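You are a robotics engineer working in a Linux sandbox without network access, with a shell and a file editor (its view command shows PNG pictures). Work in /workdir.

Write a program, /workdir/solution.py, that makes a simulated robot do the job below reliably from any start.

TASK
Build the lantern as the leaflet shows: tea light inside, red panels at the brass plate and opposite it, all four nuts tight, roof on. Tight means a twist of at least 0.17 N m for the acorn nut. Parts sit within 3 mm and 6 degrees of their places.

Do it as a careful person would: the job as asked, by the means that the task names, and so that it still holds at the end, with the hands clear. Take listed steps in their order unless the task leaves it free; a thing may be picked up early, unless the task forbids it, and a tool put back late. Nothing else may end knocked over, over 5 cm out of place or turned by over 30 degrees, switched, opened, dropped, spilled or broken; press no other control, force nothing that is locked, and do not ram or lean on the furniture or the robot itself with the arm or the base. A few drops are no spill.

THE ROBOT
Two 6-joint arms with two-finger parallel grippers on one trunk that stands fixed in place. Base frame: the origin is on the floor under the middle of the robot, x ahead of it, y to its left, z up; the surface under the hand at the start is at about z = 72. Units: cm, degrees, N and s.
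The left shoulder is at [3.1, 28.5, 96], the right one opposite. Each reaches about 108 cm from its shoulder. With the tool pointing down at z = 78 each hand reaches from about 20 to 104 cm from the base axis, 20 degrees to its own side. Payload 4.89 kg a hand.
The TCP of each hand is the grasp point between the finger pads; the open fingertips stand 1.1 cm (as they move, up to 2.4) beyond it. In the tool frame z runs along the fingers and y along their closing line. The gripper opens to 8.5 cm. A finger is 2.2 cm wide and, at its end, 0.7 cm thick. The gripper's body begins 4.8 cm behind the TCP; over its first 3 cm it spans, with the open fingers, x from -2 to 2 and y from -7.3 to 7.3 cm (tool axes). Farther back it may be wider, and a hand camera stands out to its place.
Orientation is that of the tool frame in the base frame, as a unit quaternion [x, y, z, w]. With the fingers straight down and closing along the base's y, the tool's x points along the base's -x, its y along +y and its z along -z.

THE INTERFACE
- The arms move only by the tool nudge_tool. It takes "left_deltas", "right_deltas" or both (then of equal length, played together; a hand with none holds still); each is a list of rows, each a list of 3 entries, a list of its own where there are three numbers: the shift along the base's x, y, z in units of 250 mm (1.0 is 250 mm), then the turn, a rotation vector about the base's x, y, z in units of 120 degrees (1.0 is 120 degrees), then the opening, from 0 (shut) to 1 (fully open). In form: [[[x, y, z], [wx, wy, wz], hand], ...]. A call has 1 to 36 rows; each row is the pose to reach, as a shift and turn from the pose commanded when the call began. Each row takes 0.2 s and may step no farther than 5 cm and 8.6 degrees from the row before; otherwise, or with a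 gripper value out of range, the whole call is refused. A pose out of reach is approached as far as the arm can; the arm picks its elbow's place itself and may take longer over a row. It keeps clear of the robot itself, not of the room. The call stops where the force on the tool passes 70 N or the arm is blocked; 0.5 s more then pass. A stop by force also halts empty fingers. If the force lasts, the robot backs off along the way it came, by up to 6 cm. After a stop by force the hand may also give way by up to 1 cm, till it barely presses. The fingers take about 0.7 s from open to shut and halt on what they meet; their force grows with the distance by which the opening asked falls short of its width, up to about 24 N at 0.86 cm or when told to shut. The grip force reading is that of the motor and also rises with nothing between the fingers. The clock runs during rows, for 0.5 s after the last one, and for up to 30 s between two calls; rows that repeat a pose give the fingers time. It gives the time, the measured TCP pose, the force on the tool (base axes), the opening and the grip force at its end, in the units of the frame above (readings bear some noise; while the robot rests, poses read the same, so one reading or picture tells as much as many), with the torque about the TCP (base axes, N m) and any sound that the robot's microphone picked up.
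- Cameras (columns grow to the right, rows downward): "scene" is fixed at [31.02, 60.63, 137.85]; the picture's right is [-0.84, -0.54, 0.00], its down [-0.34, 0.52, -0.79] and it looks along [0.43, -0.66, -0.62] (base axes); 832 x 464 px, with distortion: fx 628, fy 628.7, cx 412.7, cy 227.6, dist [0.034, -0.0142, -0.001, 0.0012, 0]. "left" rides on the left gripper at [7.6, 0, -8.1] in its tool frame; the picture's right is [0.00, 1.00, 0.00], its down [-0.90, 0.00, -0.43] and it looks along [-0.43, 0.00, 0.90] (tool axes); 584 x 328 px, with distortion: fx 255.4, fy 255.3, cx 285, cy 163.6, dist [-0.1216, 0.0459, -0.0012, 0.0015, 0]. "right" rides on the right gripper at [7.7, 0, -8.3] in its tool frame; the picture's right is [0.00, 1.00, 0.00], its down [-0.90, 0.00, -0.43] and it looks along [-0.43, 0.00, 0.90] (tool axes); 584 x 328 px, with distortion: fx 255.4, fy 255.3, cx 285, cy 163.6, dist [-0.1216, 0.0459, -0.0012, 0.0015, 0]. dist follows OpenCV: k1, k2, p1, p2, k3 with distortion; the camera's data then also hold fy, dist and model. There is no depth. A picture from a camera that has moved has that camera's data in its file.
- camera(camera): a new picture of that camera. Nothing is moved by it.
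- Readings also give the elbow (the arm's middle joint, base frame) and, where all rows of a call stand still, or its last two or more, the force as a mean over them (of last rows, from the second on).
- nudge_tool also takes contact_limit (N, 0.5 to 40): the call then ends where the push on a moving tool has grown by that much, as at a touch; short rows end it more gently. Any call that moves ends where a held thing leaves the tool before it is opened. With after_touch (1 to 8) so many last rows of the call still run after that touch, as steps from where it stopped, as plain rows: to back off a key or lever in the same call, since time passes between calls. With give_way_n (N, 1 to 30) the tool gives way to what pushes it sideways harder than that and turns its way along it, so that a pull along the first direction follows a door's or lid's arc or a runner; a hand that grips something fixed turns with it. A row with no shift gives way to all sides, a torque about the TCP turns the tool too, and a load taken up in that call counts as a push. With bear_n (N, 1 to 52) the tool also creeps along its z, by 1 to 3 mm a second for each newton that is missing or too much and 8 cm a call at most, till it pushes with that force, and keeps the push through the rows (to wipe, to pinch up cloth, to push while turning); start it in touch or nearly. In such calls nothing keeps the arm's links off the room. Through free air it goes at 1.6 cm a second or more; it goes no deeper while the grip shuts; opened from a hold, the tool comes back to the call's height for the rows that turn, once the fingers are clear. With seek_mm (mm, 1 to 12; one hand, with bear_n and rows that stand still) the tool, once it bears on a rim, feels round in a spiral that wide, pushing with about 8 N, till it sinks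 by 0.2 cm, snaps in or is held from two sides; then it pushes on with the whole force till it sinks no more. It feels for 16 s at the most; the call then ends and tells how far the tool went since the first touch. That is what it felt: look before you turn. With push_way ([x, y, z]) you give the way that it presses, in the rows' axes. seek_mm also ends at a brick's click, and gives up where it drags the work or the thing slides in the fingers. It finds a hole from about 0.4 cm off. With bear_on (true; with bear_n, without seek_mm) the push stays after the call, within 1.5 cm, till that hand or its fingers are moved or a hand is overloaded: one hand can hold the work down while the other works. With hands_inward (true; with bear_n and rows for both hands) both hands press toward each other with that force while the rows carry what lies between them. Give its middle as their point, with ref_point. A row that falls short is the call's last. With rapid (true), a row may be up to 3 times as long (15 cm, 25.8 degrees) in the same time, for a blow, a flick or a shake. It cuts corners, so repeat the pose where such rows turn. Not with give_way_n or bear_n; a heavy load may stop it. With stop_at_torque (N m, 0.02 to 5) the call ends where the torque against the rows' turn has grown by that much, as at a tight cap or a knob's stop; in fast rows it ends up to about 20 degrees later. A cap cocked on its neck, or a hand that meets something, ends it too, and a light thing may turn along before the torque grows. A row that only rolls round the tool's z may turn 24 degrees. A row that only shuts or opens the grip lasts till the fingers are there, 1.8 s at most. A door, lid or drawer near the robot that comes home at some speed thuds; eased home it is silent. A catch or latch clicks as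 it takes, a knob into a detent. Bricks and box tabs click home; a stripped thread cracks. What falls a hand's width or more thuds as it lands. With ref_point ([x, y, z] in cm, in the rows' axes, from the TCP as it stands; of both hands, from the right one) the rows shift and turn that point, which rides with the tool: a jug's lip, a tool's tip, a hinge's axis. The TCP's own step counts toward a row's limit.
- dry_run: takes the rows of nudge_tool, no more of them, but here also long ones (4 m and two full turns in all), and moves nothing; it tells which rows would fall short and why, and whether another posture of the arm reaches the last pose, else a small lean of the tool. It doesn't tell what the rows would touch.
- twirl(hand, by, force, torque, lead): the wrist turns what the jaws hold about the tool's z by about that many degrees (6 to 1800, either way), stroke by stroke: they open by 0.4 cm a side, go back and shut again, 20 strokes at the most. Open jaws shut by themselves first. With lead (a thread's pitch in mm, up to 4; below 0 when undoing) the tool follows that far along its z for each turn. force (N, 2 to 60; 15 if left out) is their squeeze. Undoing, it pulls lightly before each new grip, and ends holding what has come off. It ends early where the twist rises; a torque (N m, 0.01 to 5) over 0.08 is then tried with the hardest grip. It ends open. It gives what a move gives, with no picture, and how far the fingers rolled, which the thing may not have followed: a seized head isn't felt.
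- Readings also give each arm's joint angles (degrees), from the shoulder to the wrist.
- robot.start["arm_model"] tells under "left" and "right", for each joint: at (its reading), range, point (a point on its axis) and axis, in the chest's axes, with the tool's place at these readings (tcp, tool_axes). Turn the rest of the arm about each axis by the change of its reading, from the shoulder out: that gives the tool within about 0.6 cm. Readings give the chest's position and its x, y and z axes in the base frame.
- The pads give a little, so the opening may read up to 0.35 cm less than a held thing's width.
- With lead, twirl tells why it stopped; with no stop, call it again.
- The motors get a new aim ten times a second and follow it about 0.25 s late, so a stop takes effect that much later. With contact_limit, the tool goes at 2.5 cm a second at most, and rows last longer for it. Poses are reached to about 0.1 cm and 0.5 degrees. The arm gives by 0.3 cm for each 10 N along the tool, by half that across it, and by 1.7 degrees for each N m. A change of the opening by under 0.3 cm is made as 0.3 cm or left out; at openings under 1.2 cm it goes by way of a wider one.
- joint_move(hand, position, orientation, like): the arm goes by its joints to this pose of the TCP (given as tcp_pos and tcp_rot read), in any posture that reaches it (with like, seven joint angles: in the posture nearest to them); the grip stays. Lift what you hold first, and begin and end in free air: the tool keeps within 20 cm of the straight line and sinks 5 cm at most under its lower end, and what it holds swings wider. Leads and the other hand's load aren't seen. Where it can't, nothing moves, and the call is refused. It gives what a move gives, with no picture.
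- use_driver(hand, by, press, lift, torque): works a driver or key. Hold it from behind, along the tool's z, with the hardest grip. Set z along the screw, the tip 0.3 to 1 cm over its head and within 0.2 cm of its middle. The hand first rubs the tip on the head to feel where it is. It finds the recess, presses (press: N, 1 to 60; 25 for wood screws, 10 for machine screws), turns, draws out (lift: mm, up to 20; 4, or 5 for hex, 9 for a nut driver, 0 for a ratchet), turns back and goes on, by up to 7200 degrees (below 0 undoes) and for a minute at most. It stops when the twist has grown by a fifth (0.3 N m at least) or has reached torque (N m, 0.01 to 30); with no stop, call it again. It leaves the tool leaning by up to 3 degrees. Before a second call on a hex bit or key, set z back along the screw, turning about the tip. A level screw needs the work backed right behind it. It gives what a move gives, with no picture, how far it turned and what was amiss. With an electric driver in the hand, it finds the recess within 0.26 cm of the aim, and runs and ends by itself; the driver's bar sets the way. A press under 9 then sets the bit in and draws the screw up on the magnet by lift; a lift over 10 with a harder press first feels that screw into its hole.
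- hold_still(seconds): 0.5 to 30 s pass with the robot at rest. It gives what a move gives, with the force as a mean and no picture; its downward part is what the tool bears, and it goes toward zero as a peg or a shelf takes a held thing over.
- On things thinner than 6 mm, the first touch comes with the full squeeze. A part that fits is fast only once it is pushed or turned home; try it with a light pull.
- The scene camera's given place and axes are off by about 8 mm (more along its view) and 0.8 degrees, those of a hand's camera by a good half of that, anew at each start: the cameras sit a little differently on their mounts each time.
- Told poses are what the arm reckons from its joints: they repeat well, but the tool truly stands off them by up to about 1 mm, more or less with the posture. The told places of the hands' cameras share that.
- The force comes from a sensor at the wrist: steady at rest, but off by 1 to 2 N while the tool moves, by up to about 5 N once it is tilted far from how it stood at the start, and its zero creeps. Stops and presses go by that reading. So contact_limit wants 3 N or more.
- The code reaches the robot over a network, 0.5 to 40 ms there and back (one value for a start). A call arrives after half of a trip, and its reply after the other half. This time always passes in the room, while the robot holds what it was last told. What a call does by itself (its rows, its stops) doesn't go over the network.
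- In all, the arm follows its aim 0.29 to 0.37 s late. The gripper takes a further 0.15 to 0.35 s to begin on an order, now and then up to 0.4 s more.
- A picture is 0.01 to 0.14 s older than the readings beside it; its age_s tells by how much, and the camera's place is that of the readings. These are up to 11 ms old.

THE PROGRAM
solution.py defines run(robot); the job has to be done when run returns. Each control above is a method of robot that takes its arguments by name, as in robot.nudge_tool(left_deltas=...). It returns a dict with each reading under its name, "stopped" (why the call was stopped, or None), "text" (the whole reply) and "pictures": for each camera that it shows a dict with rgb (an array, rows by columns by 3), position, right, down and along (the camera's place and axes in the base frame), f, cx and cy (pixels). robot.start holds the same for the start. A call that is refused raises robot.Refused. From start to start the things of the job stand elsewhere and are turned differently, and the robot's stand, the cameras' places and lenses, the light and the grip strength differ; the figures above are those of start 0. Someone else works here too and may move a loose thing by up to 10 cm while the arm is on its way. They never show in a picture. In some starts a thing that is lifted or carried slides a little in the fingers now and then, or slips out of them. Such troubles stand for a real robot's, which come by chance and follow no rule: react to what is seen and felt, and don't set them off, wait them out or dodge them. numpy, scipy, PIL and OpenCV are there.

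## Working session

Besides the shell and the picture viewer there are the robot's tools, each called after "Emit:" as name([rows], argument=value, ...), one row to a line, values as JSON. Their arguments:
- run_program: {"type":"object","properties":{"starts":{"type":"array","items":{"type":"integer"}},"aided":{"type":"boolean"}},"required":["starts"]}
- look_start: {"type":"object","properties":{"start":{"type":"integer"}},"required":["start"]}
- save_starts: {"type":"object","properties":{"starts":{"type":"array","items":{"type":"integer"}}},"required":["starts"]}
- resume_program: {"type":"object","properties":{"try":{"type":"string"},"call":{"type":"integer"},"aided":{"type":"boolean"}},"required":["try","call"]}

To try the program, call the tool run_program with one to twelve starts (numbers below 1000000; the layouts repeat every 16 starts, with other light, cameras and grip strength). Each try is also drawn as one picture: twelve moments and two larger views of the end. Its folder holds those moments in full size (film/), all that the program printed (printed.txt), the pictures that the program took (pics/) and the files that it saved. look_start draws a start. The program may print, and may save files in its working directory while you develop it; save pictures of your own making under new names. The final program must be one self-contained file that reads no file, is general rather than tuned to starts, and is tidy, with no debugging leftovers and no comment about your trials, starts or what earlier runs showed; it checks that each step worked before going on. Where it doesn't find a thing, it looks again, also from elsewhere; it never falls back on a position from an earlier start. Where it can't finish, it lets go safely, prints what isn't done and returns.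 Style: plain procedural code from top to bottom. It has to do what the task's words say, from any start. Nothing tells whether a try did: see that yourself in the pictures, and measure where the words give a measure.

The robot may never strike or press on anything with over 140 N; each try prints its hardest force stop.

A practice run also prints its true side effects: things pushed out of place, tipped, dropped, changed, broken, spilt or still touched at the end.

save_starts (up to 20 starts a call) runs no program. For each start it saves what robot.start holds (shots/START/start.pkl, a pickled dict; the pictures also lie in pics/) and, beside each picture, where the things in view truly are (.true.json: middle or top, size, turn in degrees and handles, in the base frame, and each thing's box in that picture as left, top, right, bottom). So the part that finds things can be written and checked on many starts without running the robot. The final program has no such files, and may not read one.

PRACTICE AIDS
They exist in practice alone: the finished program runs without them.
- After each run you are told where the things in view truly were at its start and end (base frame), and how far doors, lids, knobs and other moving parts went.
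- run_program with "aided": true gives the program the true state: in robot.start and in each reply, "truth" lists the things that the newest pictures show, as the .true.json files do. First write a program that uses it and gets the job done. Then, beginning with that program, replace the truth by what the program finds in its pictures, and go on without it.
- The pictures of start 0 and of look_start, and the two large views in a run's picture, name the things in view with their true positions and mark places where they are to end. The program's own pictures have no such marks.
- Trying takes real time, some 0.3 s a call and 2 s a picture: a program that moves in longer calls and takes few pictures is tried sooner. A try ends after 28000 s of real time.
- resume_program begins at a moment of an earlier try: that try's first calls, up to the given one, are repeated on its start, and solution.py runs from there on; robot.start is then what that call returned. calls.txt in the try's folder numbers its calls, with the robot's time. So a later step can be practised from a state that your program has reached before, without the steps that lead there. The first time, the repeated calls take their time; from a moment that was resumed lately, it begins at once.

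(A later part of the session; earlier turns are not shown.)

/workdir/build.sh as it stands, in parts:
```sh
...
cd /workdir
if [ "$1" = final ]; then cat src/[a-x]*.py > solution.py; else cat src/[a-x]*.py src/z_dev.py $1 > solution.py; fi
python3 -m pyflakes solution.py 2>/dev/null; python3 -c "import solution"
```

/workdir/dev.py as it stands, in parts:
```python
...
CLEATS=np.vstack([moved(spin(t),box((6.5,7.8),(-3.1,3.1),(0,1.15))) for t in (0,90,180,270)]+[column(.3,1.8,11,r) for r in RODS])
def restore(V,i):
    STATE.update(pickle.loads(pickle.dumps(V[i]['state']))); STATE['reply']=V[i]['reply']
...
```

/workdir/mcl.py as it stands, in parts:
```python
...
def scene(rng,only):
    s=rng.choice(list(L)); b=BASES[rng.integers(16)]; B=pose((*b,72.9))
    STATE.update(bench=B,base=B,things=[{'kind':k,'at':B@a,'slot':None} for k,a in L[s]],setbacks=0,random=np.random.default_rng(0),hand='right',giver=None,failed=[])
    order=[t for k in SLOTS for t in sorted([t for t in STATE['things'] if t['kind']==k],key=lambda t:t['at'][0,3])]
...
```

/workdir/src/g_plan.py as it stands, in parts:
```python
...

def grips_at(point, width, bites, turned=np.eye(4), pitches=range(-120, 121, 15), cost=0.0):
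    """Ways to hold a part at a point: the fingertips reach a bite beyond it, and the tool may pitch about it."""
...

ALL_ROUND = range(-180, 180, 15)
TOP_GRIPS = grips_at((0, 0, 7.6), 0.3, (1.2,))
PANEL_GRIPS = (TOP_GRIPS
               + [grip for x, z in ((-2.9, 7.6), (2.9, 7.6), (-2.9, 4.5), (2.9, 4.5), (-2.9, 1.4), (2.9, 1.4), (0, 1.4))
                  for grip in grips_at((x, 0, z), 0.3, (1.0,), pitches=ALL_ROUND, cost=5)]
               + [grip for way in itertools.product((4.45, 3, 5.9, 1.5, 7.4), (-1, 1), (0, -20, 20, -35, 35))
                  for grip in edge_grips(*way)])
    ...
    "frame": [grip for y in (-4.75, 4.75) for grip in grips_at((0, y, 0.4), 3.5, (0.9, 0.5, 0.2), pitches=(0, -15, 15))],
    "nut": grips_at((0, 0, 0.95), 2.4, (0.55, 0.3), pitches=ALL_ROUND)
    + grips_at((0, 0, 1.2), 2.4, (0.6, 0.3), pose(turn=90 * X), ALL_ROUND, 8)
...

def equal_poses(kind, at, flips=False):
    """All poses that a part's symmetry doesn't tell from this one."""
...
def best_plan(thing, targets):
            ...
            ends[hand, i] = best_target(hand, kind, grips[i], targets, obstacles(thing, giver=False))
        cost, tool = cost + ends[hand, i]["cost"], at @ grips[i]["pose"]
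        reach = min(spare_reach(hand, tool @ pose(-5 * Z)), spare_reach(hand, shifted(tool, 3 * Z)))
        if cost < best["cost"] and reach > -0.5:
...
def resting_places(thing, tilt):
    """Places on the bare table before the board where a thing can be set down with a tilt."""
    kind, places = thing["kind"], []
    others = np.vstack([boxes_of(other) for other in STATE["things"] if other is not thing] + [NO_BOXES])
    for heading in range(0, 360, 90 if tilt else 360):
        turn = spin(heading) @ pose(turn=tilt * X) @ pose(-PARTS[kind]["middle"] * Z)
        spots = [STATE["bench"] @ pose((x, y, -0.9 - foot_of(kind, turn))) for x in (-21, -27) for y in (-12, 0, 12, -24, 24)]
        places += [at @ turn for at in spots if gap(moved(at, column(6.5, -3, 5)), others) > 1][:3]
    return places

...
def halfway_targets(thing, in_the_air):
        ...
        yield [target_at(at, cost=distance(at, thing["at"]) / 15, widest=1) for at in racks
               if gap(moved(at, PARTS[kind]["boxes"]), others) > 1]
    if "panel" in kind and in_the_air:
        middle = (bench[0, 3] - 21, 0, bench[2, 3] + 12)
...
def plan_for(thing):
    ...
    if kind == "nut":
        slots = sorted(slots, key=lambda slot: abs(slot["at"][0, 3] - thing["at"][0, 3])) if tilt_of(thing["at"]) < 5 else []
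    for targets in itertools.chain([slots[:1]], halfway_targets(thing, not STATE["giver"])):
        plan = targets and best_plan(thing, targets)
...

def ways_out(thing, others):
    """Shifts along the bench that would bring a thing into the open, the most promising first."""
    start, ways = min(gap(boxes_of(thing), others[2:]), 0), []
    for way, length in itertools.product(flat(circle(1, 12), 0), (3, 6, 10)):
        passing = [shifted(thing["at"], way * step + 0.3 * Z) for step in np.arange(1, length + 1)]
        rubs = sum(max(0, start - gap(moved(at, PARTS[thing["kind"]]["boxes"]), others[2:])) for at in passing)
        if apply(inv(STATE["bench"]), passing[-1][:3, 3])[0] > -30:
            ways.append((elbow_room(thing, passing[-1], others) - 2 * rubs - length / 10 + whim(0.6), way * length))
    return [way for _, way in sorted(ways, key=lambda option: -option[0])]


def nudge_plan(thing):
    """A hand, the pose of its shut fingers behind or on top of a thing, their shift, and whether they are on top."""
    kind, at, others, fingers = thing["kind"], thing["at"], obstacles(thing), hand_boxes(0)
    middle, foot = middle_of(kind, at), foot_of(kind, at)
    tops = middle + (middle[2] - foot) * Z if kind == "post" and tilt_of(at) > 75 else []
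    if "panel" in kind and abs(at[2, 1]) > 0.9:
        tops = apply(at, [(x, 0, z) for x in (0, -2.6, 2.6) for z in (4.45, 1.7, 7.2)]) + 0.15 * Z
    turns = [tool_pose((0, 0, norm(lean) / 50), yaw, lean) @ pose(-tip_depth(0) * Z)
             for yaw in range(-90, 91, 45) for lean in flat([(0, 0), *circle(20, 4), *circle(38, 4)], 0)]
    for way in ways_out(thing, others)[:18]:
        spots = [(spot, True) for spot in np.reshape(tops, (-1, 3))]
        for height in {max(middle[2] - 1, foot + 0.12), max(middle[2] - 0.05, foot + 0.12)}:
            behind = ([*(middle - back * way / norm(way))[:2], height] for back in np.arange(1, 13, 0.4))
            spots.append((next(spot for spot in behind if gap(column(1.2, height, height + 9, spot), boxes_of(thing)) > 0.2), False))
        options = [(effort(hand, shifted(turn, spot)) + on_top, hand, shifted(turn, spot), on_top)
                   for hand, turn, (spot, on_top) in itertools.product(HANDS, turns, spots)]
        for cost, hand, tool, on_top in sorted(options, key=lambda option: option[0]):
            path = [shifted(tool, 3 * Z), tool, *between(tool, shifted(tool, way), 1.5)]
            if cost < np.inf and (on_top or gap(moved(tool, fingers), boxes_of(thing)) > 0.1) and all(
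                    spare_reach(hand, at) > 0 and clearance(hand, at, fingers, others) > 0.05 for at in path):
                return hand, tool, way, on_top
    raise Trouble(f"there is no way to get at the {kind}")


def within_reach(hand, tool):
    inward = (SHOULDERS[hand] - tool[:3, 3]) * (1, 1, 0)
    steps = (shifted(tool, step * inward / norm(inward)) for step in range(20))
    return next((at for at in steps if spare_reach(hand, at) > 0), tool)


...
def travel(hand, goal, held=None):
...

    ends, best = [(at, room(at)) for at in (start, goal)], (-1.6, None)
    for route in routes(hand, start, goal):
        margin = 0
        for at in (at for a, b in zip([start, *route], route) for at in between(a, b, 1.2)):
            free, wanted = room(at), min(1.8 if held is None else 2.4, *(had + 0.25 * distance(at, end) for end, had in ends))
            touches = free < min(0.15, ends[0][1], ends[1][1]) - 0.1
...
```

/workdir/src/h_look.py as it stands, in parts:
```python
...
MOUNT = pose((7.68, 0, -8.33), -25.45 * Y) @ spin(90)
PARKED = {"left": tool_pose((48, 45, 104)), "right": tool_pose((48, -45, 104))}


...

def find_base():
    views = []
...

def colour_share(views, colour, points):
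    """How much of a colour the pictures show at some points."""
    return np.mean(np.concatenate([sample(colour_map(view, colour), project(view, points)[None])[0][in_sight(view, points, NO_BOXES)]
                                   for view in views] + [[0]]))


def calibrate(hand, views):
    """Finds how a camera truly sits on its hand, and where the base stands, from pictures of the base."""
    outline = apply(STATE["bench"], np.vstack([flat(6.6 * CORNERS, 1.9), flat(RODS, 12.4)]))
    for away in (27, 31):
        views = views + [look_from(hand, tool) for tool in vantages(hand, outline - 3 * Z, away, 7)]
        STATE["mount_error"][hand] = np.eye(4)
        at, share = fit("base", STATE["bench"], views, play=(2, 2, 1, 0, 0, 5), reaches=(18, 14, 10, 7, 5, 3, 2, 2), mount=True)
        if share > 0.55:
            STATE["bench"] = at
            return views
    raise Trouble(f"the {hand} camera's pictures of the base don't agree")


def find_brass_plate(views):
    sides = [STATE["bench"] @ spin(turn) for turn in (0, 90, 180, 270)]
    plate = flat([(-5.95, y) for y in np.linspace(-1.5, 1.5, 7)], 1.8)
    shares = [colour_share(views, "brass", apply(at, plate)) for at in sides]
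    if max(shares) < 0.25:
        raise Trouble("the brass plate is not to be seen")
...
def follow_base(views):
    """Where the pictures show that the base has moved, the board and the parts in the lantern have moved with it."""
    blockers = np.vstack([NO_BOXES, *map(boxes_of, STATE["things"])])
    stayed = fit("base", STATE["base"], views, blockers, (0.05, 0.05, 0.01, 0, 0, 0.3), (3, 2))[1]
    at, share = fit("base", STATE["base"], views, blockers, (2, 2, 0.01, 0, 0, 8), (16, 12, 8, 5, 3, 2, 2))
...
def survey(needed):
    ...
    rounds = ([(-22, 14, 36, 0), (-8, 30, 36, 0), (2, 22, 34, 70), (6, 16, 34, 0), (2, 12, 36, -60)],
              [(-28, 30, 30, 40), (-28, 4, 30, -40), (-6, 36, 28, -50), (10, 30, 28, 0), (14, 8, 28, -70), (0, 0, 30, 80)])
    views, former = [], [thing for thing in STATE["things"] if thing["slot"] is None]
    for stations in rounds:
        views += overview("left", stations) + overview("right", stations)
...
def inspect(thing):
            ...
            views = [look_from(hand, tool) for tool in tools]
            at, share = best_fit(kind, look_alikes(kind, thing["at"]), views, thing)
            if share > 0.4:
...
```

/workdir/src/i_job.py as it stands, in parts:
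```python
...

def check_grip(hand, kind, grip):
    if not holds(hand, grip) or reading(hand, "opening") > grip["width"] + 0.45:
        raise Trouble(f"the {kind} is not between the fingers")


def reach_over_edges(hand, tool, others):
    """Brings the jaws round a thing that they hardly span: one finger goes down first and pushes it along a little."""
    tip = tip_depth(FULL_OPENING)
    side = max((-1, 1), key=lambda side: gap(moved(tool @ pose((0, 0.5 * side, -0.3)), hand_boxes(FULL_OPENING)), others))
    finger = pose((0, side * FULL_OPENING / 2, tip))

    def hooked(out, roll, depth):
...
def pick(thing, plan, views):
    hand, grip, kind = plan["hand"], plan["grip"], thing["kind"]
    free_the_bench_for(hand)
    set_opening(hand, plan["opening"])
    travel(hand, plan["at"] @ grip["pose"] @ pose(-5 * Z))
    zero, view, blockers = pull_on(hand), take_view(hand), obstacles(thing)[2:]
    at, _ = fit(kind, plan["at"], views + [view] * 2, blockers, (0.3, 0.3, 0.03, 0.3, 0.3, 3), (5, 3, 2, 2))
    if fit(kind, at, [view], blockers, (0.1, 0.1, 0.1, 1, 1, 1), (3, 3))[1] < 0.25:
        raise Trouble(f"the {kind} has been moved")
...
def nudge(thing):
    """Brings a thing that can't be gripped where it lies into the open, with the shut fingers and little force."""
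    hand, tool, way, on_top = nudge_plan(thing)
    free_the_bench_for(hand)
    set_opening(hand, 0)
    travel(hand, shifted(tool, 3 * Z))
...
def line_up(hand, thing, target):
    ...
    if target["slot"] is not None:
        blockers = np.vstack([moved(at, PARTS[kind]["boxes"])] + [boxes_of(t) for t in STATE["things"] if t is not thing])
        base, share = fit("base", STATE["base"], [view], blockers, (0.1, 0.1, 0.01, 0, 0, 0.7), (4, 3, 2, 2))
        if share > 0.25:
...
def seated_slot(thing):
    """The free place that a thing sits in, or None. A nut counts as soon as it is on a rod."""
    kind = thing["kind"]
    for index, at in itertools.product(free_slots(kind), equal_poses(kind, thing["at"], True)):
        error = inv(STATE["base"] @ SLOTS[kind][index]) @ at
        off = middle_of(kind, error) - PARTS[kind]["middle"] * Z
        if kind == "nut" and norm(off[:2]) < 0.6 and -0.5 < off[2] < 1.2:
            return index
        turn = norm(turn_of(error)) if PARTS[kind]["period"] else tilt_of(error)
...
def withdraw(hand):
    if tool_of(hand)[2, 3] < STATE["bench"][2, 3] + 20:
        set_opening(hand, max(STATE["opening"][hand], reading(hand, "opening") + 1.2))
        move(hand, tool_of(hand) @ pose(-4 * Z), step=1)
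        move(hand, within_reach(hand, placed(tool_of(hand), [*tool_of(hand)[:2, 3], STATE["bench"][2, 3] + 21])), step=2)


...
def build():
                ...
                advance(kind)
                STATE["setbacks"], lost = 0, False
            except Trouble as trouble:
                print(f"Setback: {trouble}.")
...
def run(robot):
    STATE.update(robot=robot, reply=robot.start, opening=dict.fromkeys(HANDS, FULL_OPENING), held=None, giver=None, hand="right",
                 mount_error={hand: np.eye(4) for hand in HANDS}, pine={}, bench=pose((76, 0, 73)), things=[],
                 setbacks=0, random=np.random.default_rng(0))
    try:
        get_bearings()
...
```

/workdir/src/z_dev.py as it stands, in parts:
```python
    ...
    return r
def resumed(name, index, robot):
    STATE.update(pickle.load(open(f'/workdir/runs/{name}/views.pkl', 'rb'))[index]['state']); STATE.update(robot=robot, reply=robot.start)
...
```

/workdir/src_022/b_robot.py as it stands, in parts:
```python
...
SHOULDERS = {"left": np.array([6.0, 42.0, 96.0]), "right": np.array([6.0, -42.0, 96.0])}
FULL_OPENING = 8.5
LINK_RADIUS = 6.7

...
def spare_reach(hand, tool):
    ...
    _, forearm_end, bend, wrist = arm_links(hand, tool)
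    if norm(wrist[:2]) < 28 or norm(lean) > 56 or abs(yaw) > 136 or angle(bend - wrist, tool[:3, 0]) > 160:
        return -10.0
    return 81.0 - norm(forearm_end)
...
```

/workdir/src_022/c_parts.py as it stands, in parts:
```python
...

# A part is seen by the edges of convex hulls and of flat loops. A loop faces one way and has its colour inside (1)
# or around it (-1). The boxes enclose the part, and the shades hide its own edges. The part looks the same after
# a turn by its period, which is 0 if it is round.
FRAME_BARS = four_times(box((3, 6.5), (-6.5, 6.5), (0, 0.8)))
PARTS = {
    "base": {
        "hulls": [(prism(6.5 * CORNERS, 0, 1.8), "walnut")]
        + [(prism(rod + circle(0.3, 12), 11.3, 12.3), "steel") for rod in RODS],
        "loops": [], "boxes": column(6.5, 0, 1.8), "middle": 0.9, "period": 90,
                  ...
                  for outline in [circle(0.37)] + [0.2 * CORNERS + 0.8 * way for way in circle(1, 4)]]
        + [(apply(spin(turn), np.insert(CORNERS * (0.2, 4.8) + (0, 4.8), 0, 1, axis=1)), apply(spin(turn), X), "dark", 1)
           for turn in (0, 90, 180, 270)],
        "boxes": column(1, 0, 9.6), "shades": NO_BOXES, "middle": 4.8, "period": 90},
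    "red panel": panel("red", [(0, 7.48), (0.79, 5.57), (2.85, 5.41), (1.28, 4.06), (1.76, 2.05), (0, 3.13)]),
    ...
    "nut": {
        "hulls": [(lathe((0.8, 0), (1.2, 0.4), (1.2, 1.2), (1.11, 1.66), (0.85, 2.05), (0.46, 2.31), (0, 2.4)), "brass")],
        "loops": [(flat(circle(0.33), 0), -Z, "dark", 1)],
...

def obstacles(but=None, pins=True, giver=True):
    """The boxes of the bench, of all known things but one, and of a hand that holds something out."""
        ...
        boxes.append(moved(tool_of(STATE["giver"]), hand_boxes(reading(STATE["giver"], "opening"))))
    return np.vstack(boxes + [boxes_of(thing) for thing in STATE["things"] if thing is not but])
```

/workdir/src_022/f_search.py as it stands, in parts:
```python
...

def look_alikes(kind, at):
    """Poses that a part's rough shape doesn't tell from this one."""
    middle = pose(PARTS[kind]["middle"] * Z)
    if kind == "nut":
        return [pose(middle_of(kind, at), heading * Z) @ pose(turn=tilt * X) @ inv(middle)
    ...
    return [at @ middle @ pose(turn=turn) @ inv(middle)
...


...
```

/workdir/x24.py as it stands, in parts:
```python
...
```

```bash
cd /workdir; cp -r src src_024; cat > e.py <<'E'
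from ed import *
subfn('g_plan.py','def grips_at(','ALL_ROUND =','''def grips_at(point, width, bites, turned=np.eye(4), pitches=range(-120, 121, 15), cost=0.0, roll=0):
    """Ways to hold a part at a point: the fingertips reach a bite beyond it, and the tool may pitch about it."""
    return [{"pose": pose(point) @ turned @ pose(turn=pitch * Y) @ DOWN @ pose(turn=roll * X)
             @ pose((side, 0, bite - tip_depth(width))),
             "point": np.array(point, float), "width": width,
             "cost": cost + abs(pitch) / 30 + 4 * (bites[0] - bite) + 2 * abs(side)}
            for pitch in pitches for bite in bites
            for side in ((0, -0.45, 0.45) if pitch and bite < 1 and width < 4 else (0,))]


def edge_grips(height, face, pitch, roll):
    """Ways to hold a panel by its side edges, coming toward one of its faces; one that lies aslant is held aslant."""
    (sin_pitch, sin_roll), (cos_pitch, cos_roll) = np.abs(np.sin(np.radians([pitch, roll]))), np.cos(np.radians([pitch, roll]))
    bites = (np.array([0.6, 0.3, 0.08]) - 1.1 * sin_pitch) / cos_pitch + 4.15 * sin_roll
    return grips_at(height * Z, 8.3 * cos_roll + 0.3 * sin_roll, bites, spin(90) @ pose(turn=90 * face * Y), [pitch],
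                    8 + abs(height - 4.45) / 2 + abs(pitch) / 10 + abs(roll) / 10, roll)


''')
sub('g_plan.py','''(-1, 1), (0, -20, 20, -35, 35))''','''(-1, 1), (0, -20, 20, -35, 35), (0, -20, 20))''')
E
cat ed.py; python3 e.py; time python3 t24.py 1 100 | tail -50
```

```text
def sub(p,old,new):
    p='/workdir/src/'+p if '/' not in p else p
    s=open(p).read(); assert old in s,(p,old); open(p,'w').write(s.replace(old,new))
def subfn(p,start,end,new):
    p='/workdir/src/'+p if '/' not in p else p
    s=open(p).read(); a=s.index(start); b=s.index(end,a+1) if end else len(s); open(p,'w').write(s[:a]+new+s[b:])
Still running in the background as job /tmp/bash_jobs.1000/5916b7def113 (pid 32582).
```

```bash
sleep 120; cat /tmp/bash_jobs.1000/5916b7def113/stdout; ps aux --sort=-%cpu | head -5 | cut -c1-200
```

```text
def sub(p,old,new):
    p='/workdir/src/'+p if '/' not in p else p
    s=open(p).read(); assert old in s,(p,old); open(p,'w').write(s.replace(old,new))
def subfn(p,start,end,new):
    p='/workdir/src/'+p if '/' not in p else p
    s=open(p).read(); a=s.index(start); b=s.index(end,a+1) if end else len(s); open(p,'w').write(s[:a]+new+s[b:])
43 #6 B(81, 6.8) at [ 5.2 25.9  1.4] slope 0 down [ 0. -0.] x [-0.9 -0.3] none 12s
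47 #6 B(71, 6.8) at [-0.6 12.7  1.3] slope 16 down [-0.06 -0.26] x [-0.2 -0.9] none 12s
75 #8 B(81, 6.8) at [12.6 17.5  1.3] slope 15 down [-0.02  0.26] x [-0.1  1. ] none 4s
77 #8 B(86, 6.8) at [17.2 21.3  1.7] slope 21 down [-0.35 -0.01] x [-0.9 -0. ] none 6s
82 #8 B(71, -8.2) at [ 7.4 13.2  1.4] slope 15 down [-0.   -0.27] x [0.1 1. ] none 7s
97 #5 B(71, 1.8) at [-7.5 10.4  1.1] slope 12 down [-0.01  0.21] x [-0.  1.] none 10s
Counter({'plan': 94, 'none': 6})
USER       PID %CPU %MEM    VSZ   RSS TTY      STAT START   TIME COMMAND
root      6857  0.5  0.0      0     0 ?        I    04:18   0:35 [kdamond.0]
root         1  0.4  0.3  66264 13932 ?        S<Ll Dec26   3:15 /process_api --firecracker-init --addr 0.0.0.0:2024 --max-ws-buffer-size 32768 --block-local-connections --log-vsock-port 5002 --contro
root        51  0.1  0.0      0     0 ?        S    Dec26   0:49 [kswapd0]
```

```bash
cd /workdir; cat > e.py <<'E'
from ed import *
# parked arm
sub('h_look.py','''PARKED = {"left": tool_pose((48, 45, 104)), "right": tool_pose((48, -45, 104))}
''','')
sub('b_robot.py','''FULL_OPENING = 8.5
''','''PARKED = {"left": pose((48, 45, 104)) @ DOWN, "right": pose((48, -45, 104)) @ DOWN}
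FULL_OPENING = 8.5
''')
sub('b_robot.py','''    if norm(wrist[:2]) < 28 or norm(lean) > 56 or abs(yaw) > 136 or angle(bend - wrist, tool[:3, 0]) > 160:
''','''    cramped = norm(wrist[:2]) < 28 or norm((SHOULDERS[hand] + wrist - PARKED[OTHER[hand]][:3, 3])[:2]) < 22
    if cramped or norm(lean) > 56 or abs(yaw) > 136 or angle(bend - wrist, tool[:3, 0]) > 160:
''')
# look-alikes
subfn('f_search.py','def look_alikes(','def levelled(','''def look_alikes(kind, at):
    """Poses that a part's rough shape doesn't tell from this one."""
    middle = pose(PARTS[kind]["middle"] * Z)
    turns = {"tea light": [180 * X], "post": [30 * Z, 60 * Z], "roof": [30 * Z, 60 * Z], "frame": [], "nut": []}
    return [at] + [at @ middle @ pose(turn=turn) @ inv(middle) for turn in turns.get(kind, [90 * Y, 180 * Y, 270 * Y])]


def any_way_up(kind, at):
    """The poses of a round part with its middle in the same place."""
    return [pose(middle_of(kind, at), heading * Z) @ pose(turn=tilt * X) @ pose(-PARTS[kind]["middle"] * Z)
            for tilt, count in ((0, 1), (45, 6), (90, 10), (125, 8), (180, 1)) if not PARTS[kind]["period"]
            for heading in np.arange(count) * 360 / count]


''')
sub('f_search.py','''        found = [best_fit(kind, [at] if kind == "nut" else look_alikes(kind, at), views)
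                 for at in guesses if fits_in(kind, at, 1.3)]
''','''        found = [best_fit(kind, look_alikes(kind, at), views) for at in guesses if fits_in(kind, at, 1.3)]
''')
sub('h_look.py','''best_fit(kind, look_alikes(kind, thing["at"]), views, thing)''','''best_fit(kind, look_alikes(kind, at) + any_way_up(kind, at), views, thing)''')
sub('h_look.py','''    kind = thing["kind"]
    corners = PARTS[kind]["hulls"][0][0]
    points = apply(thing["at"], corners[corners[:, 2] > 0.3])
    points += middle_of(kind, thing["at"]) - points.mean(axis=0) if "panel" in kind or kind == "post" else 0
    hand, away = min(HANDS, key=lambda hand: norm(points[0] - SHOULDERS[hand]) - 8 * (hand == STATE["hand"])), 15 + 0.9 * np.ptp(corners, axis=0).max()
''','''    kind, at = thing["kind"], thing["at"]
    corners = PARTS[kind]["hulls"][0][0]
    points = apply(at, corners[corners[:, 2] > 0.3])
    if "panel" in kind or kind == "post":
        points += middle_of(kind, at) - points.mean(axis=0)
    hand = min(HANDS, key=lambda hand: norm(points[0] - SHOULDERS[hand]) - 8 * (hand == STATE["hand"]))
    away = 15 + 0.9 * np.ptp(corners, axis=0).max()
''')
# memory of tries
sub('g_plan.py','''def equal_poses(''','''def tried(place, way):
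    """A cost for going at a place in a way that was tried before for the same part."""
    count = sum(norm(place - before) < 1.5 and angle(way, how) < 20 for before, how in STATE["tries"])
    return 2 * count ** 2 if count < 3 else np.inf


def equal_poses(''')
sub('g_plan.py','''        cost, tool = cost + ends[hand, i]["cost"], at @ grips[i]["pose"]
''','''        tool = at @ grips[i]["pose"]
        cost += ends[hand, i]["cost"] + tried(tool[:3, 3], tool[:3, 2])
''')
subfn('g_plan.py','def ways_out(','def within_reach(','''def ways_out(thing, others):
    """Shifts along the bench that would bring a thing into the open, the most promising first."""
    kind, start, ways = thing["kind"], min(gap(boxes_of(thing), others[2:]), 0), []
    for way, length in itertools.product(flat(circle(1, 12), 0), (3, 6, 10)):
        passing = [shifted(thing["at"], way * step + 0.3 * Z) for step in np.arange(1, length + 1)]
        rubs = sum(max(0, start - gap(moved(at, PARTS[kind]["boxes"]), others[2:])) for at in passing)
        cost = 2 * rubs + length / 10 + whim(0.3) + tried(middle_of(kind, thing["at"]), way)
        if apply(inv(STATE["bench"]), passing[-1][:3, 3])[0] > -30:
            ways.append((cost - elbow_room(thing, passing[-1], others), way * length))
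    return [way for _, way in sorted(ways, key=lambda option: option[0])]


def spots_on_top(thing):
    """Where fingertips can press on a lying post or panel without tipping it."""
    kind, at = thing["kind"], thing["at"]
    middle = middle_of(kind, at)
    if kind == "post" and tilt_of(at) > 75:
        return [middle + (middle[2] - foot_of(kind, at)) * Z]
    spots = apply(at, [(x, 0, z) for x in (0, -2.6, 2.6) for z in (4.45, 1.7, 7.2)])
    return [spot + 0.15 * Z for spot in spots if "panel" in kind and abs(at[2, 1]) > 0.9 and spot[2] < middle[2] + 0.2]


def spots_behind(thing, way):
    """Where fingertips can go down beside a thing, so that they catch it when they move in a direction."""
    middle, foot = middle_of(thing["kind"], thing["at"]), foot_of(thing["kind"], thing["at"])
    aside, spots = np.cross(way, Z) * 2.5 * ("panel" in thing["kind"]), []
    for through, below in itertools.product((middle, middle + aside, middle - aside), (1, 0.05)):
        line = ([*(through - back * way)[:2], max(middle[2] - below, foot + 0.12)] for back in np.arange(1, 13, 0.4))
        spot = next(spot for spot in line if gap(column(1.2, foot, foot + 12, spot), boxes_of(thing)) > 0.2)
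        if gap(column(0.8, spot[2] + 0.1, foot + 12, spot + 1.6 * way), boxes_of(thing)) < 0:
            spots.append(spot)
    return np.unique(spots, axis=0)


def nudge_plan(thing):
    """A hand, the pose of its shut fingers behind or on top of a thing, their shift, and whether they are on top."""
    others, fingers, middle = obstacles(thing), hand_boxes(0), middle_of(thing["kind"], thing["at"])
    turns = [tool_pose((0, 0, norm(lean) / 50), yaw, lean) @ pose(-tip_depth(0) * Z)
             for yaw in range(-90, 91, 45) for lean in flat([(0, 0), *circle(20, 4), *circle(38, 4)], 0)]
    for way in ways_out(thing, others)[:24]:
        spots = [(spot, True) for spot in spots_on_top(thing)]
        spots += [(spot, False) for spot in spots_behind(thing, way / norm(way))]
        options = [(effort(hand, shifted(turn, spot)) + on_top + norm(np.cross(spot - middle, way / norm(way))) / 3,
                    hand, shifted(turn, spot), on_top)
                   for hand, turn, (spot, on_top) in itertools.product(HANDS, turns, spots)]
        for cost, hand, tool, on_top in sorted(options, key=lambda option: option[0]):
            path = [shifted(tool, 3 * Z), tool, *between(tool, shifted(tool, way), 1.5)]
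            if cost < np.inf and (on_top or gap(moved(tool, fingers), boxes_of(thing)) > 0.1) and all(
                    spare_reach(hand, at) > 0 and clearance(hand, at, fingers, others) > 0.05 for at in path):
                return hand, tool, way, on_top
    raise Trouble(f"there is no way to get at the {thing['kind']}")


''')
sub('i_job.py','''    hand, grip, kind = plan["hand"], plan["grip"], thing["kind"]
    free_the_bench_for(hand)
    set_opening(hand, plan["opening"])
    travel(hand, plan["at"] @ grip["pose"] @ pose(-5 * Z))
''','''    hand, grip, kind = plan["hand"], plan["grip"], thing["kind"]
    tool = plan["at"] @ grip["pose"]
    STATE["tries"].append((tool[:3, 3], tool[:3, 2]))
    free_the_bench_for(hand)
    set_opening(hand, plan["opening"])
    travel(hand, tool @ pose(-5 * Z))
''')
sub('i_job.py','''    hand, tool, way, on_top = nudge_plan(thing)
''','''    hand, tool, way, on_top = nudge_plan(thing)
    STATE["tries"].append((middle_of(thing["kind"], thing["at"]), way))
''')
sub('i_job.py','''                STATE["setbacks"], lost = 0, False
''','''                STATE["setbacks"], STATE["tries"], lost = 0, [], False
''')
sub('i_job.py','''    STATE.update(robot=robot, reply=robot.start, opening=dict.fromkeys(HANDS, FULL_OPENING), held=None, giver=None, hand="right",
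                 mount_error={hand: np.eye(4) for hand in HANDS}, pine={}, bench=pose((76, 0, 73)), things=[],
                 setbacks=0, random=np.random.default_rng(0))
''','''    STATE.update(robot=robot, reply=robot.start, opening=dict.fromkeys(HANDS, FULL_OPENING), hand="right",
                 held=None, giver=None, mount_error={hand: np.eye(4) for hand in HANDS}, pine={},
                 bench=pose((76, 0, 73)), things=[], setbacks=0, tries=[], random=np.random.default_rng(0))
''')
E
python3 e.py; sed -i 's/failed=\[\]/tries=[]/' mcl.py; sed -i "s/^def restore(V,i):/def restore(V,i):\n    STATE['tries']=[]/" dev.py
cat > t22.py <<'E'
from dev import *
for run,i,kind,c in (('024_start69',178,'green panel',(81.7,21.7,74.3)),('024_start78',86,'red panel',(80.5,25,74.1)),('024_start78',146,'red panel',(78.2,24.7,74)),('024_start70',58,'tea light',(68,-7,74.7)),('024_start66',86,'red panel',(52.4,-17.5,76))):
    V=load(run); restore(V,i); W=[view_of(V[j]) for j in (i-1,i)]; th=nearest_thing(kind,np.array(c)); t0=time.time()
    th['at'],q=best_fit(kind,look_alikes(kind,th['at'])+any_way_up(kind,th['at']),W,th); print(run,q,vs_truth(kind,th['at'],V[i]['truth']),f'{time.time()-t0:.1f}s'); del V
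    STATE['setbacks']=0; t0=time.time(); p=plan_for(th)
    print('  plan',p and (p['hand'],p['cost'],p['grip']['width'],tp(p['at']@p['grip']['pose'])),f'{time.time()-t0:.1f}s')
    for sb in (0,1,2,3) if 'panel' in kind else ():
        STATE['setbacks']=sb; t0=time.time(); r=nudge_plan(th); print('   nudge',r[0],tp(r[1]),r[2],r[3],f'{time.time()-t0:.1f}s'); STATE['tries'].append((middle_of(kind,th['at']),r[2]))
E
python3 t22.py
```

```text
024_start69 0.8374805343042835 [81.73 21.73 74.38] tilt 90 yaw -170.8 err [0.13 0.03 0.08] true tilt 90 yaw 171.0 0.3s
  plan ('left', np.float64(37.15055940678343), np.float64(7.9020547955207405), '[81.28 19.11 74.83] yaw -87 lean [-33.  -0.]') 4.8s
   nudge left [81.73 16.34 76.96] yaw 0 lean [-20.  -0.] [0. 3. 0.] False 0.3s
   nudge left [82.15 24.45 76.91] yaw 0 lean [ 0. -0.] [-1.5  2.6  0. ] True 0.3s
   nudge left [81.73 16.34 76.96] yaw 0 lean [-20.  -0.] [0. 3. 0.] False 0.3s
   nudge left [84.18 21.36 76.1 ] yaw 0 lean [ 0. -0.] [-2.6  1.5  0. ] True 0.3s
024_start78 0.9214272369589983 [80.48 25.   74.13] tilt 90 yaw 97.4 err [-0.02  0.1   0.03] true tilt 90 yaw -67.0 0.2s
  plan None 7.5s
   nudge left [82.06 28.37 75.97] yaw -45 lean [-0. -0.] [-1.5 -2.6  0. ] True 0.3s
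   nudge left [86.2  28.3  76.45] yaw 0 lean [ 0. -0.] [-2.6 -1.5  0. ] False 0.3s
   nudge left [74.08 28.7  75.5 ] yaw 0 lean [ 0. -0.] [ 2.6 -1.5  0. ] False 0.3s
   nudge left [82.98 32.   75.5 ] yaw 0 lean [ 0. -0.] [-0. -3.  0.] False 0.3s
024_start78 0.9407154164921088 [78.2  24.68 74.  ] tilt 90 yaw 89.9 err [-0.    0.08 -0.  ] true tilt 90 yaw -77.0 0.3s
  plan None 7.3s
   nudge left [84.8  24.68 76.31] yaw 0 lean [ 0. -0.] [-10.   0.   0.] False 0.3s
   nudge left [84.8  24.68 76.31] yaw 0 lean [ 0. -0.] [-10.   0.   0.] False 0.3s
   nudge left [83.91 27.98 75.37] yaw -45 lean [-0. -0.] [-2.6 -1.5  0. ] False 0.2s
   nudge left [71.6  24.68 76.31] yaw 0 lean [ 0. -0.] [6. 0. 0.] False 0.3s
024_start70 0.832729993450706 [67.67 -7.71 74.72] tilt 90 yaw -35.2 err [-0.03 -0.21  0.02] true tilt 91 yaw 144.0 0.6s
  plan ('right', np.float64(12.993743723654278), 3.7, '[67.04 -8.53 75.71] yaw 53 lean [ 36. -27.]') 2.6s
024_start66 0.9173725197053585 [ 52.37 -17.53  76.13] tilt 90 yaw 62.2 err [-0.03 -0.03  0.03] true tilt 90 yaw 152.0 0.2s
  plan ('right', np.float64(17.236891335425394), 0.3, '[ 50.51 -21.06  76.97] yaw 62 lean [ 40. -21.]') 0.5s
   nudge right [ 49.87 -23.33  78.45] yaw 45 lean [ 0. -0.] [0. 3. 0.] False 0.1s
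   nudge right [ 53.67 -20.59  78.7 ] yaw -0 lean [20. -0.] [-1.5  2.6  0. ] False 0.2s
   nudge right [ 54.97 -18.34  78.7 ] yaw -0 lean [20. -0.] [-3.  0.  0.] False 0.2s
   nudge right [ 55.66 -16.44  78.7 ] yaw -0 lean [20. -0.] [-2.6 -1.5  0. ] False 0.1s
```

```bash
cd /workdir; cat > x24.py <<'E'
def trial(th):
    if n not in (43,47,75,77,82,97): return 'plan'
    keep=STATE['things']
    for o in sorted([t for t in keep if t is not th and t['slot'] is None],key=lambda t:distance(t['at'],th['at']))[:2]:
        if gap(boxes_of(o),moved(th['at'],box((-9,9),(-9,9),(-4,13))))>0: continue
        STATE['things']=[t for t in keep if t is not o]; p=plan_for(th); STATE['things']=keep
        if p: return 'remove '+o['kind']
    try: r=nudge_plan(th); return f'nudge {r[2]} {r[3]}'
    except Trouble: return 'none'
E
python3 t24.py 1 100 | tail; cat > t25.py <<'E'
from dev import *
for run,i,kind,c in (('024_start78',86,'red panel',(80.5,25,74.1)),('024_start78',146,'red panel',(78.2,24.7,74))):
    V=load(run); restore(V,i); W=[view_of(V[j]) for j in (i-1,i)]; th=nearest_thing(kind,np.array(c)); t0=time.time()
    th['at'],q=best_fit(kind,look_alikes(kind,th['at'])+any_way_up(kind,th['at']),W,th); del V
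    keep=STATE['things']; rel=inv(STATE['bench'])@th['at']; print(middle_of(kind,rel),rel[:3,:3].T)
    for o in sorted([t for t in keep if t is not th and t['slot'] is None],key=lambda t:distance(t['at'],th['at']))[:2]:
        STATE['things']=[t for t in keep if t is not o]; p=plan_for(th); STATE['things']=keep
        print(o['kind'],(inv(STATE['bench'])@o['at'])[:3,3],p and p['cost'])
E
python3 t25.py
```

```text
43 #6 B(81, 6.8) at [ 5.2 25.9  1.4] slope 0 down [ 0. -0.] x [-0.9 -0.3] remove green panel 9s
47 #6 B(71, 6.8) at [-0.6 12.7  1.3] slope 16 down [-0.06 -0.26] x [-0.2 -0.9] nudge [-10.   0.   0.] False 10s
75 #8 B(81, 6.8) at [12.6 17.5  1.3] slope 15 down [-0.02  0.26] x [-0.1  1. ] nudge [-3.  0.  0.] False 0s
77 #8 B(86, 6.8) at [17.2 21.3  1.7] slope 21 down [-0.35 -0.01] x [-0.9 -0. ] nudge [0. 6. 0.] False 0s
82 #8 B(71, -8.2) at [ 7.4 13.2  1.4] slope 15 down [-0.   -0.27] x [0.1 1. ] nudge [3. 0. 0.] False 0s
97 #5 B(71, 1.8) at [-7.5 10.4  1.1] slope 12 down [-0.01  0.21] x [-0.  1.] nudge [-6.  0.  0.] False 0s
Counter({'plan': 94, 'remove green panel': 1, 'nudge [-10.   0.   0.] False': 1, 'nudge [-3.  0.  0.] False': 1, 'nudge [0. 6. 0.] False': 1, 'nudge [3. 0. 0.] False': 1, 'nudge [-6.  0.  0.] False': 1})
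[-0.5  18.13  1.26] [[-0.37  0.89 -0.26]
 [-0.1   0.24  0.96]
 [ 0.92  0.39  0.  ]]
green panel [-0.99 26.59 -0.01] None
green panel [10.89 26.46 -0.01] None
[-2.79 17.82  1.13] [[-0.22  0.95 -0.23]
 [-0.05  0.23  0.97]
 [ 0.97  0.23 -0.  ]]
green panel [-0.99 26.72 -0.11] None
green panel [10.92 26.47 -0.01] None
```

```bash
cd /workdir; cat > e.py <<'E'
from ed import *
sub('g_plan.py','''    """A cost for going at a place in a way that was tried before for the same part."""
    count = sum(norm(place - before) < 1.5 and angle(way, how) < 20 for before, how in STATE["tries"])
    return 2 * count ** 2 if count < 3 else np.inf
''','''    """A cost for going at a place in a way that did not work before."""
    count = sum(norm(place - before) < 1.5 and angle(way, how) < 20 for before, how in STATE["tries"])
    return (0, 5, np.inf)[min(count, 2)]
''')
sub('i_job.py','''    check_grip(hand, kind, grip)
    if STATE["giver"]:
''','''    check_grip(hand, kind, grip)
    STATE["tries"].pop()
    if STATE["giver"]:
''')
sub('z_dev.py','''def resumed(''','''_put, _hand_over, _survey = put, hand_over, survey
def put(hand, thing, target):
    S = DEV['scen']
    if not (S.get('lay') and 'panel' in thing['kind'] and target['slot'] is not None): return _put(hand, thing, target)
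    C = [STATE['bench'] @ pose((-22, 10, -.4), t * Z) @ pose(turn=35 * X) @ inv(thing['in_hand']) for t in range(0, 360, 45)]
    travel(hand, min(C, key=lambda T: effort(hand, T)), thing); set_opening(hand, 2); move(hand, tool_of(hand) @ pose(-4 * Z), step=1); set_opening(hand, 0); raise Trouble('dev dump')
def hand_over(thing, plan):
    S, hand = DEV['scen'], plan['hand']
    if not S.get('lay') or thing['grip']['width'] < 8.2 or DEV.pop('laid', 0): DEV.pop('laid', 0); return _hand_over(thing, plan)
    x, y, turn = S['lay'].pop(0)
    C = [STATE['bench'] @ pose((x + dx, y, 2.7), (turn + k) * Z) @ pose(turn=s * X) @ pose(-4.45 * Z) @ inv(thing['in_hand']) for k in (0, 180) for s in (90, -90) for dx in (0, 6, -6)]
    C = [T for T in C if effort(hand, T) < np.inf and clearance(hand, T, hand_boxes(8.5), obstacles(thing)) > .15]
    if not C: log('cannot lay'); return _hand_over(thing, plan)
    T = min(C, key=lambda T: effort(hand, T)); travel(hand, shifted(T, 4 * Z), thing); move(hand, T, step=1); set_opening(hand, 8.5); shift(hand, 5 * Z, step=1)
    DEV['laid'] = 1; STATE['held'] = None; STATE['setbacks'] = 0; raise Trouble('dev lay')
def survey(kind):
    if STATE['reply']['time_s'] > DEV['scen'].get('stop', 1e9): raise RuntimeError('dev stop')
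    return _survey(kind)
def resumed(''')
E
python3 e.py; cat > s1.py <<'E'
P = ('red panel', 'green panel'); L = ('frame', 'nut', 'roof'); N = None; T = 'tea light'
SCEN = {9: dict(skip=(T, *P, 'roof'), stop=1600),
        1: dict(skip=(T, *L), stop=1600, lay=[(5, 14, 90), (-1, 16.2, 100), (5.5, 13.8, 65), (5, 16, 120)]),
        66: dict(skip=(T, *L), stop=1600, lay=[(5, 16.2, 80), (-1, 13.8, 90), (4, 16, 60), (5, 14, 110)]),
        69: dict(skip=(T, *L), stop=1600, lay=[(5, 13.7, 100), (5, 16.5, 90), (0, 14, 130), (5, 16, 70)]),
        78: dict(skip=(T, *L), stop=1600, lay=[(5, 17.5, 110), (5, 13.5, 80), (-1, 16, 90), (5, 14, 50)]),
        76: dict(skip=(T, *L), stop=1600, lay=[(6.5, 14.2, 45), (5, 17, 95), (5, 13.4, 90), (-1, 14, 75)]),
        67: dict(skip=(*P, *L), stop=1600, drop={'post': [.2, .9, N, .6, N, .45, .75, N, .85, .1]}),
        70: dict(skip=(*P, *L, 'post'), stop=1600, drop={T: [.3, .6, .9, .5, .75, .15, .4, .8]}),
        75: dict(skip=(T, *P, 'nut'), stop=1600, drop={'frame': [.15, .7, .9, .45], 'roof': [.3, .7, .9, .55]}),
        71: dict(skip=(T, *P, 'roof'), stop=1500, drop={'nut': [.3, N, .85, N, .6, N, .95]})}
E
cat mk.py build.sh; awk 'length>120{print FILENAME": "FNR": "length}' src/[a-x]*.py
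```

```text
"""mk.py scen.py : dev build with scenarios"""
import sys,os
os.system('./build.sh '+(sys.argv[1] if len(sys.argv)>1 else ''))
#!/bin/bash
# build.sh [final | extra.py]
cd /workdir
if [ "$1" = final ]; then cat src/[a-x]*.py > solution.py; else cat src/[a-x]*.py src/z_dev.py $1 > solution.py; fi
python3 -m pyflakes solution.py 2>/dev/null; python3 -c "import solution"
src/c_parts.py: 63: 121
src/c_parts.py: 75: 122
src/g_plan.py: 15: 127
src/g_plan.py: 26: 123
src/g_plan.py: 33: 121
src/g_plan.py: 160: 126
src/g_plan.py: 194: 125
src/g_plan.py: 297: 126
src/h_look.py: 70: 129
src/h_look.py: 75: 140
src/h_look.py: 85: 133
src/h_look.py: 95: 128
src/h_look.py: 128: 123
src/i_job.py: 31: 122
src/i_job.py: 128: 122
src/i_job.py: 337: 121
```

```bash
cd /workdir; cat > e.py <<'E'
from ed import *
sub('c_parts.py','''        + [(apply(spin(turn), np.insert(CORNERS * (0.2, 4.8) + (0, 4.8), 0, 1, axis=1)), apply(spin(turn), X), "dark", 1)
           for turn in (0, 90, 180, 270)],
''','''        + [(apply(spin(turn), GROOVE), apply(spin(turn), X), "dark", 1) for turn in (0, 90, 180, 270)],
''')
sub('c_parts.py','''# A part is seen by''','''FRAME_BARS = four_times(box((3, 6.5), (-6.5, 6.5), (0, 0.8)))
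GROOVE = np.array([(1, 0.2, 9.6), (1, -0.2, 9.6), (1, -0.2, 0), (1, 0.2, 0)])
ACORN = lathe((0.8, 0), (1.2, 0.4), (1.2, 1.2), (1.11, 1.66), (0.85, 2.05), (0.46, 2.31), (0, 2.4))

# A part is seen by''')
sub('c_parts.py','''which is 0 if it is round.
FRAME_BARS = four_times(box((3, 6.5), (-6.5, 6.5), (0, 0.8)))
''','''which is 0 if it is round.
''')
sub('c_parts.py','''[(lathe((0.8, 0), (1.2, 0.4), (1.2, 1.2), (1.11, 1.66), (0.85, 2.05), (0.46, 2.31), (0, 2.4)), "brass")]''','''[(ACORN, "brass")]''')
sub('g_plan.py','''    (sin_pitch, sin_roll), (cos_pitch, cos_roll) = np.abs(np.sin(np.radians([pitch, roll]))), np.cos(np.radians([pitch, roll]))
''','''    sin_pitch, sin_roll = np.abs(np.sin(np.radians([pitch, roll])))
    cos_pitch, cos_roll = np.cos(np.radians([pitch, roll]))
''')
subfn('g_plan.py','PANEL_GRIPS = (','    "nut": grips_at','''RIM = ((-2.9, 7.6), (2.9, 7.6), (-2.9, 4.5), (2.9, 4.5), (-2.9, 1.4), (2.9, 1.4), (0, 1.4))
PANEL_GRIPS = (TOP_GRIPS
               + [grip for x, z in RIM for grip in grips_at((x, 0, z), 0.3, (1.0,), pitches=ALL_ROUND, cost=5)]
               + [grip for height, face in itertools.product((4.45, 3, 5.9, 1.5, 7.4), (-1, 1))
                  for pitch, roll in itertools.product((0, -20, 20, -35, 35), (0, -20, 20))
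                  for grip in edge_grips(height, face, pitch, roll)])
GRIPS = {
    "tea light": grips_at((0, 0, 1.25), 3.7, (0.4, 0.1), pitches=ALL_ROUND),
    "post": grips_at((0, 0, 8.0), 2.0, (1.4, 0.6, 0.2)) + grips_at((0, 0, 4.8), 2.0, (0.6, 0.2), cost=4),
    "red panel": PANEL_GRIPS,
    "green panel": PANEL_GRIPS,
    "frame": [grip for y in (-4.75, 4.75)
              for grip in grips_at((0, y, 0.4), 3.5, (0.9, 0.5, 0.2), pitches=(0, -15, 15))],
''')
sub('g_plan.py','''        spots = [STATE["bench"] @ pose((x, y, -0.9 - foot_of(kind, turn))) for x in (-21, -27) for y in (-12, 0, 12, -24, 24)]
''','''        spots = [STATE["bench"] @ pose((x, y, -0.9 - foot_of(kind, turn)))
                 for x in (-21, -27) for y in (-12, 0, 12, -24, 24)]
''')
sub('g_plan.py','''        slots = sorted(slots, key=lambda slot: abs(slot["at"][0, 3] - thing["at"][0, 3])) if tilt_of(thing["at"]) < 5 else []
''','''        slots = sorted(slots if tilt_of(thing["at"]) < 5 else [],
                       key=lambda slot: abs(slot["at"][0, 3] - thing["at"][0, 3]))
''')
sub('g_plan.py','''    ends, best = [(at, room(at)) for at in (start, goal)], (-1.6, None)
''','''    ends, enough, best = [(at, room(at)) for at in (start, goal)], 1.8 if held is None else 2.4, (-1.6, None)
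''')
sub('g_plan.py','''min(1.8 if held is None else 2.4, *(had''','''min(enough, *(had''')
subfn('h_look.py','def find_base(','def calibrate(','''def colour_share(views, colour, points):
    """How much of a colour the pictures show at some points."""
    shares = [sample(colour_map(view, colour), project(view, points)[None])[0][in_sight(view, points, NO_BOXES)]
              for view in views]
    return np.mean(np.concatenate(shares + [[0]]))


def find_base():
    """Finds the base roughly, and tells it from the frame by its solid middle. Returns the pictures."""
    rounds = ([(-10, 8, 44, 0), (2, -8, 44, 0), (6, 12, 44, 0)], [(-20, 0, 48, 0), (10, -20, 46, 30), (10, 25, 46, -30)])
    views, middle = [], flat(circle(2), 1.8)
    for stations in rounds:
        views += overview("right", stations)
        learn_pine(views[0])
        found = [fit("base", at, views, play=(2, 2, 2, 0, 0, 10), reaches=(12, 8, 6, 4, 3, 3))
                 for at in likely_poses("base", views, True, 5)]
        for at, share in sorted(found, key=lambda result: -result[1]):
            if share > 0.3 and colour_share(views, "walnut", apply(at, middle)) > 0.6:
                STATE["bench"] = at @ spin(-90 * round(yaw_of(at) / 90))
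                return views
    raise Trouble("the lantern's base is not to be seen")


''')
sub('h_look.py','''    rounds = ([(-10, 8, 44, 0), (2, -8, 44, 0), (6, 12, 44, 0)], [(-20, 0, 48, 0), (10, -20, 46, 30), (10, 25, 46, -30)])
''','''    rounds = ([(-10, 8, 44, 0), (2, -8, 44, 0), (6, 12, 44, 0)],
              [(-20, 0, 48, 0), (10, -20, 46, 30), (10, 25, 46, -30)])
''')
sub('h_look.py','''        at, share = fit("base", STATE["bench"], views, play=(2, 2, 1, 0, 0, 5), reaches=(18, 14, 10, 7, 5, 3, 2, 2), mount=True)
''','''        at, share = fit("base", STATE["bench"], views, play=(2, 2, 1, 0, 0, 5), reaches=(18, 14, 10, 7, 5, 3, 2, 2),
                        mount=True)
''')
sub('h_look.py','''              [(-28, 30, 30, 40), (-28, 4, 30, -40), (-6, 36, 28, -50), (10, 30, 28, 0), (14, 8, 28, -70), (0, 0, 30, 80)])
''','''              [(-28, 30, 30, 40), (-28, 4, 30, -40), (-6, 36, 28, -50), (10, 30, 28, 0), (14, 8, 28, -70),
               (0, 0, 30, 80)])
''')
sub('i_job.py','''    tip = tip_depth(FULL_OPENING)
    side = max((-1, 1), key=lambda side: gap(moved(tool @ pose((0, 0.5 * side, -0.3)), hand_boxes(FULL_OPENING)), others))
    finger = pose((0, side * FULL_OPENING / 2, tip))
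''','''    shape = hand_boxes(FULL_OPENING)
    side = max((-1, 1), key=lambda side: gap(moved(tool @ pose((0, 0.5 * side, -0.3)), shape), others))
    finger = pose((0, side * FULL_OPENING / 2, tip_depth(FULL_OPENING)))
''')
sub('i_job.py','''        blockers = np.vstack([moved(at, PARTS[kind]["boxes"])] + [boxes_of(t) for t in STATE["things"] if t is not thing])
''','''        blockers = np.vstack([moved(at, PARTS[kind]["boxes"]), other_things(thing)])
''')
sub('c_parts.py','''def obstacles(''','''def other_things(but=None):
    return np.vstack([NO_BOXES] + [boxes_of(thing) for thing in STATE["things"] if thing is not but])


def obstacles(''')
sub('c_parts.py','''    return np.vstack(boxes + [boxes_of(thing) for thing in STATE["things"] if thing is not but])
''','''    return np.vstack(boxes + [other_things(but)])
''')
sub('g_plan.py','''    kind, places = thing["kind"], []
    others = np.vstack([boxes_of(other) for other in STATE["things"] if other is not thing] + [NO_BOXES])
''','''    kind, others, places = thing["kind"], other_things(thing), []
''')
sub('g_plan.py','''        others = np.vstack([boxes_of(other) for other in STATE["things"] if other is not thing] + [NO_BOXES])
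        racks''','''        racks''')
sub('g_plan.py','''if gap(moved(at, PARTS[kind]["boxes"]), others) > 1]
    if "panel"''','''if gap(moved(at, PARTS[kind]["boxes"]), other_things(thing)) > 1]
    if "panel"''')
sub('h_look.py','''    blockers = np.vstack([NO_BOXES, *map(boxes_of, STATE["things"])])
''','''    blockers = other_things()
''')
sub('f_search.py','''*map(boxes_of, STATE["things"])])''','''other_things()])''')
sub('i_job.py','''        move(hand, within_reach(hand, placed(tool_of(hand), [*tool_of(hand)[:2, 3], STATE["bench"][2, 3] + 21])), step=2)
''','''        move(hand, within_reach(hand, placed(tool_of(hand), [*tool_of(hand)[:2, 3], height + 1])), step=2)
''')
sub('i_job.py','''    if tool_of(hand)[2, 3] < STATE["bench"][2, 3] + 20:
''','''    height = STATE["bench"][2, 3] + 20
    if tool_of(hand)[2, 3] < height:
''')
E
python3 e.py; awk 'length>120{print FILENAME": "FNR": "$0}' src/[a-x]*.py; ./build.sh final; python3 - <<'E'
import re,ast
s=open('/workdir/solution.py').read(); t=ast.parse(s)
names=[n.name for n in t.body if isinstance(n,(ast.FunctionDef,ast.ClassDef))]+[x.id for n in t.body if isinstance(n,ast.Assign) for tg in n.targets for x in ast.walk(tg) if isinstance(x,ast.Name)]
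print([n for n in names if len(re.findall(r'\b'+n+r'\b',s))<2], len(s.splitlines()))
E
```

```text
['run'] 1529
```

```bash
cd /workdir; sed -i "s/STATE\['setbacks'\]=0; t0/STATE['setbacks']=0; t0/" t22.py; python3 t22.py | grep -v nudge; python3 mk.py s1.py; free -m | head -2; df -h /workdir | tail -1
```

```text
024_start69 0.8374805343042835 [81.73 21.73 74.38] tilt 90 yaw -170.8 err [0.13 0.03 0.08] true tilt 90 yaw 171.0 0.2s
  plan ('left', np.float64(37.15055940678343), np.float64(7.9020547955207405), '[81.28 19.11 74.83] yaw -87 lean [-33.  -0.]') 4.7s
024_start78 0.9214272369589983 [80.48 25.   74.13] tilt 90 yaw 97.4 err [-0.02  0.1   0.03] true tilt 90 yaw -67.0 0.3s
  plan None 8.3s
024_start78 0.9407154164921088 [78.2  24.68 74.  ] tilt 90 yaw 89.9 err [-0.    0.08 -0.  ] true tilt 90 yaw -77.0 0.3s
  plan None 8.5s
024_start70 0.832729993450706 [67.67 -7.71 74.72] tilt 90 yaw -35.2 err [-0.03 -0.21  0.02] true tilt 91 yaw 144.0 0.9s
  plan ('right', np.float64(12.993743723654278), 3.7, '[67.04 -8.53 75.71] yaw 53 lean [ 36. -27.]') 3.7s
024_start66 0.9173725197053585 [ 52.37 -17.53  76.13] tilt 90 yaw 62.2 err [-0.03 -0.03  0.03] true tilt 90 yaw 152.0 0.2s
  plan ('right', np.float64(17.236891335425394), 0.3, '[ 50.51 -21.06  76.97] yaw 62 lean [ 40. -21.]') 0.8s
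               total        used        free      shared  buff/cache   available
Mem:            3984         349        3039          13         829        3635
/dev/vda        252G  6.8G   75G   9% /
```

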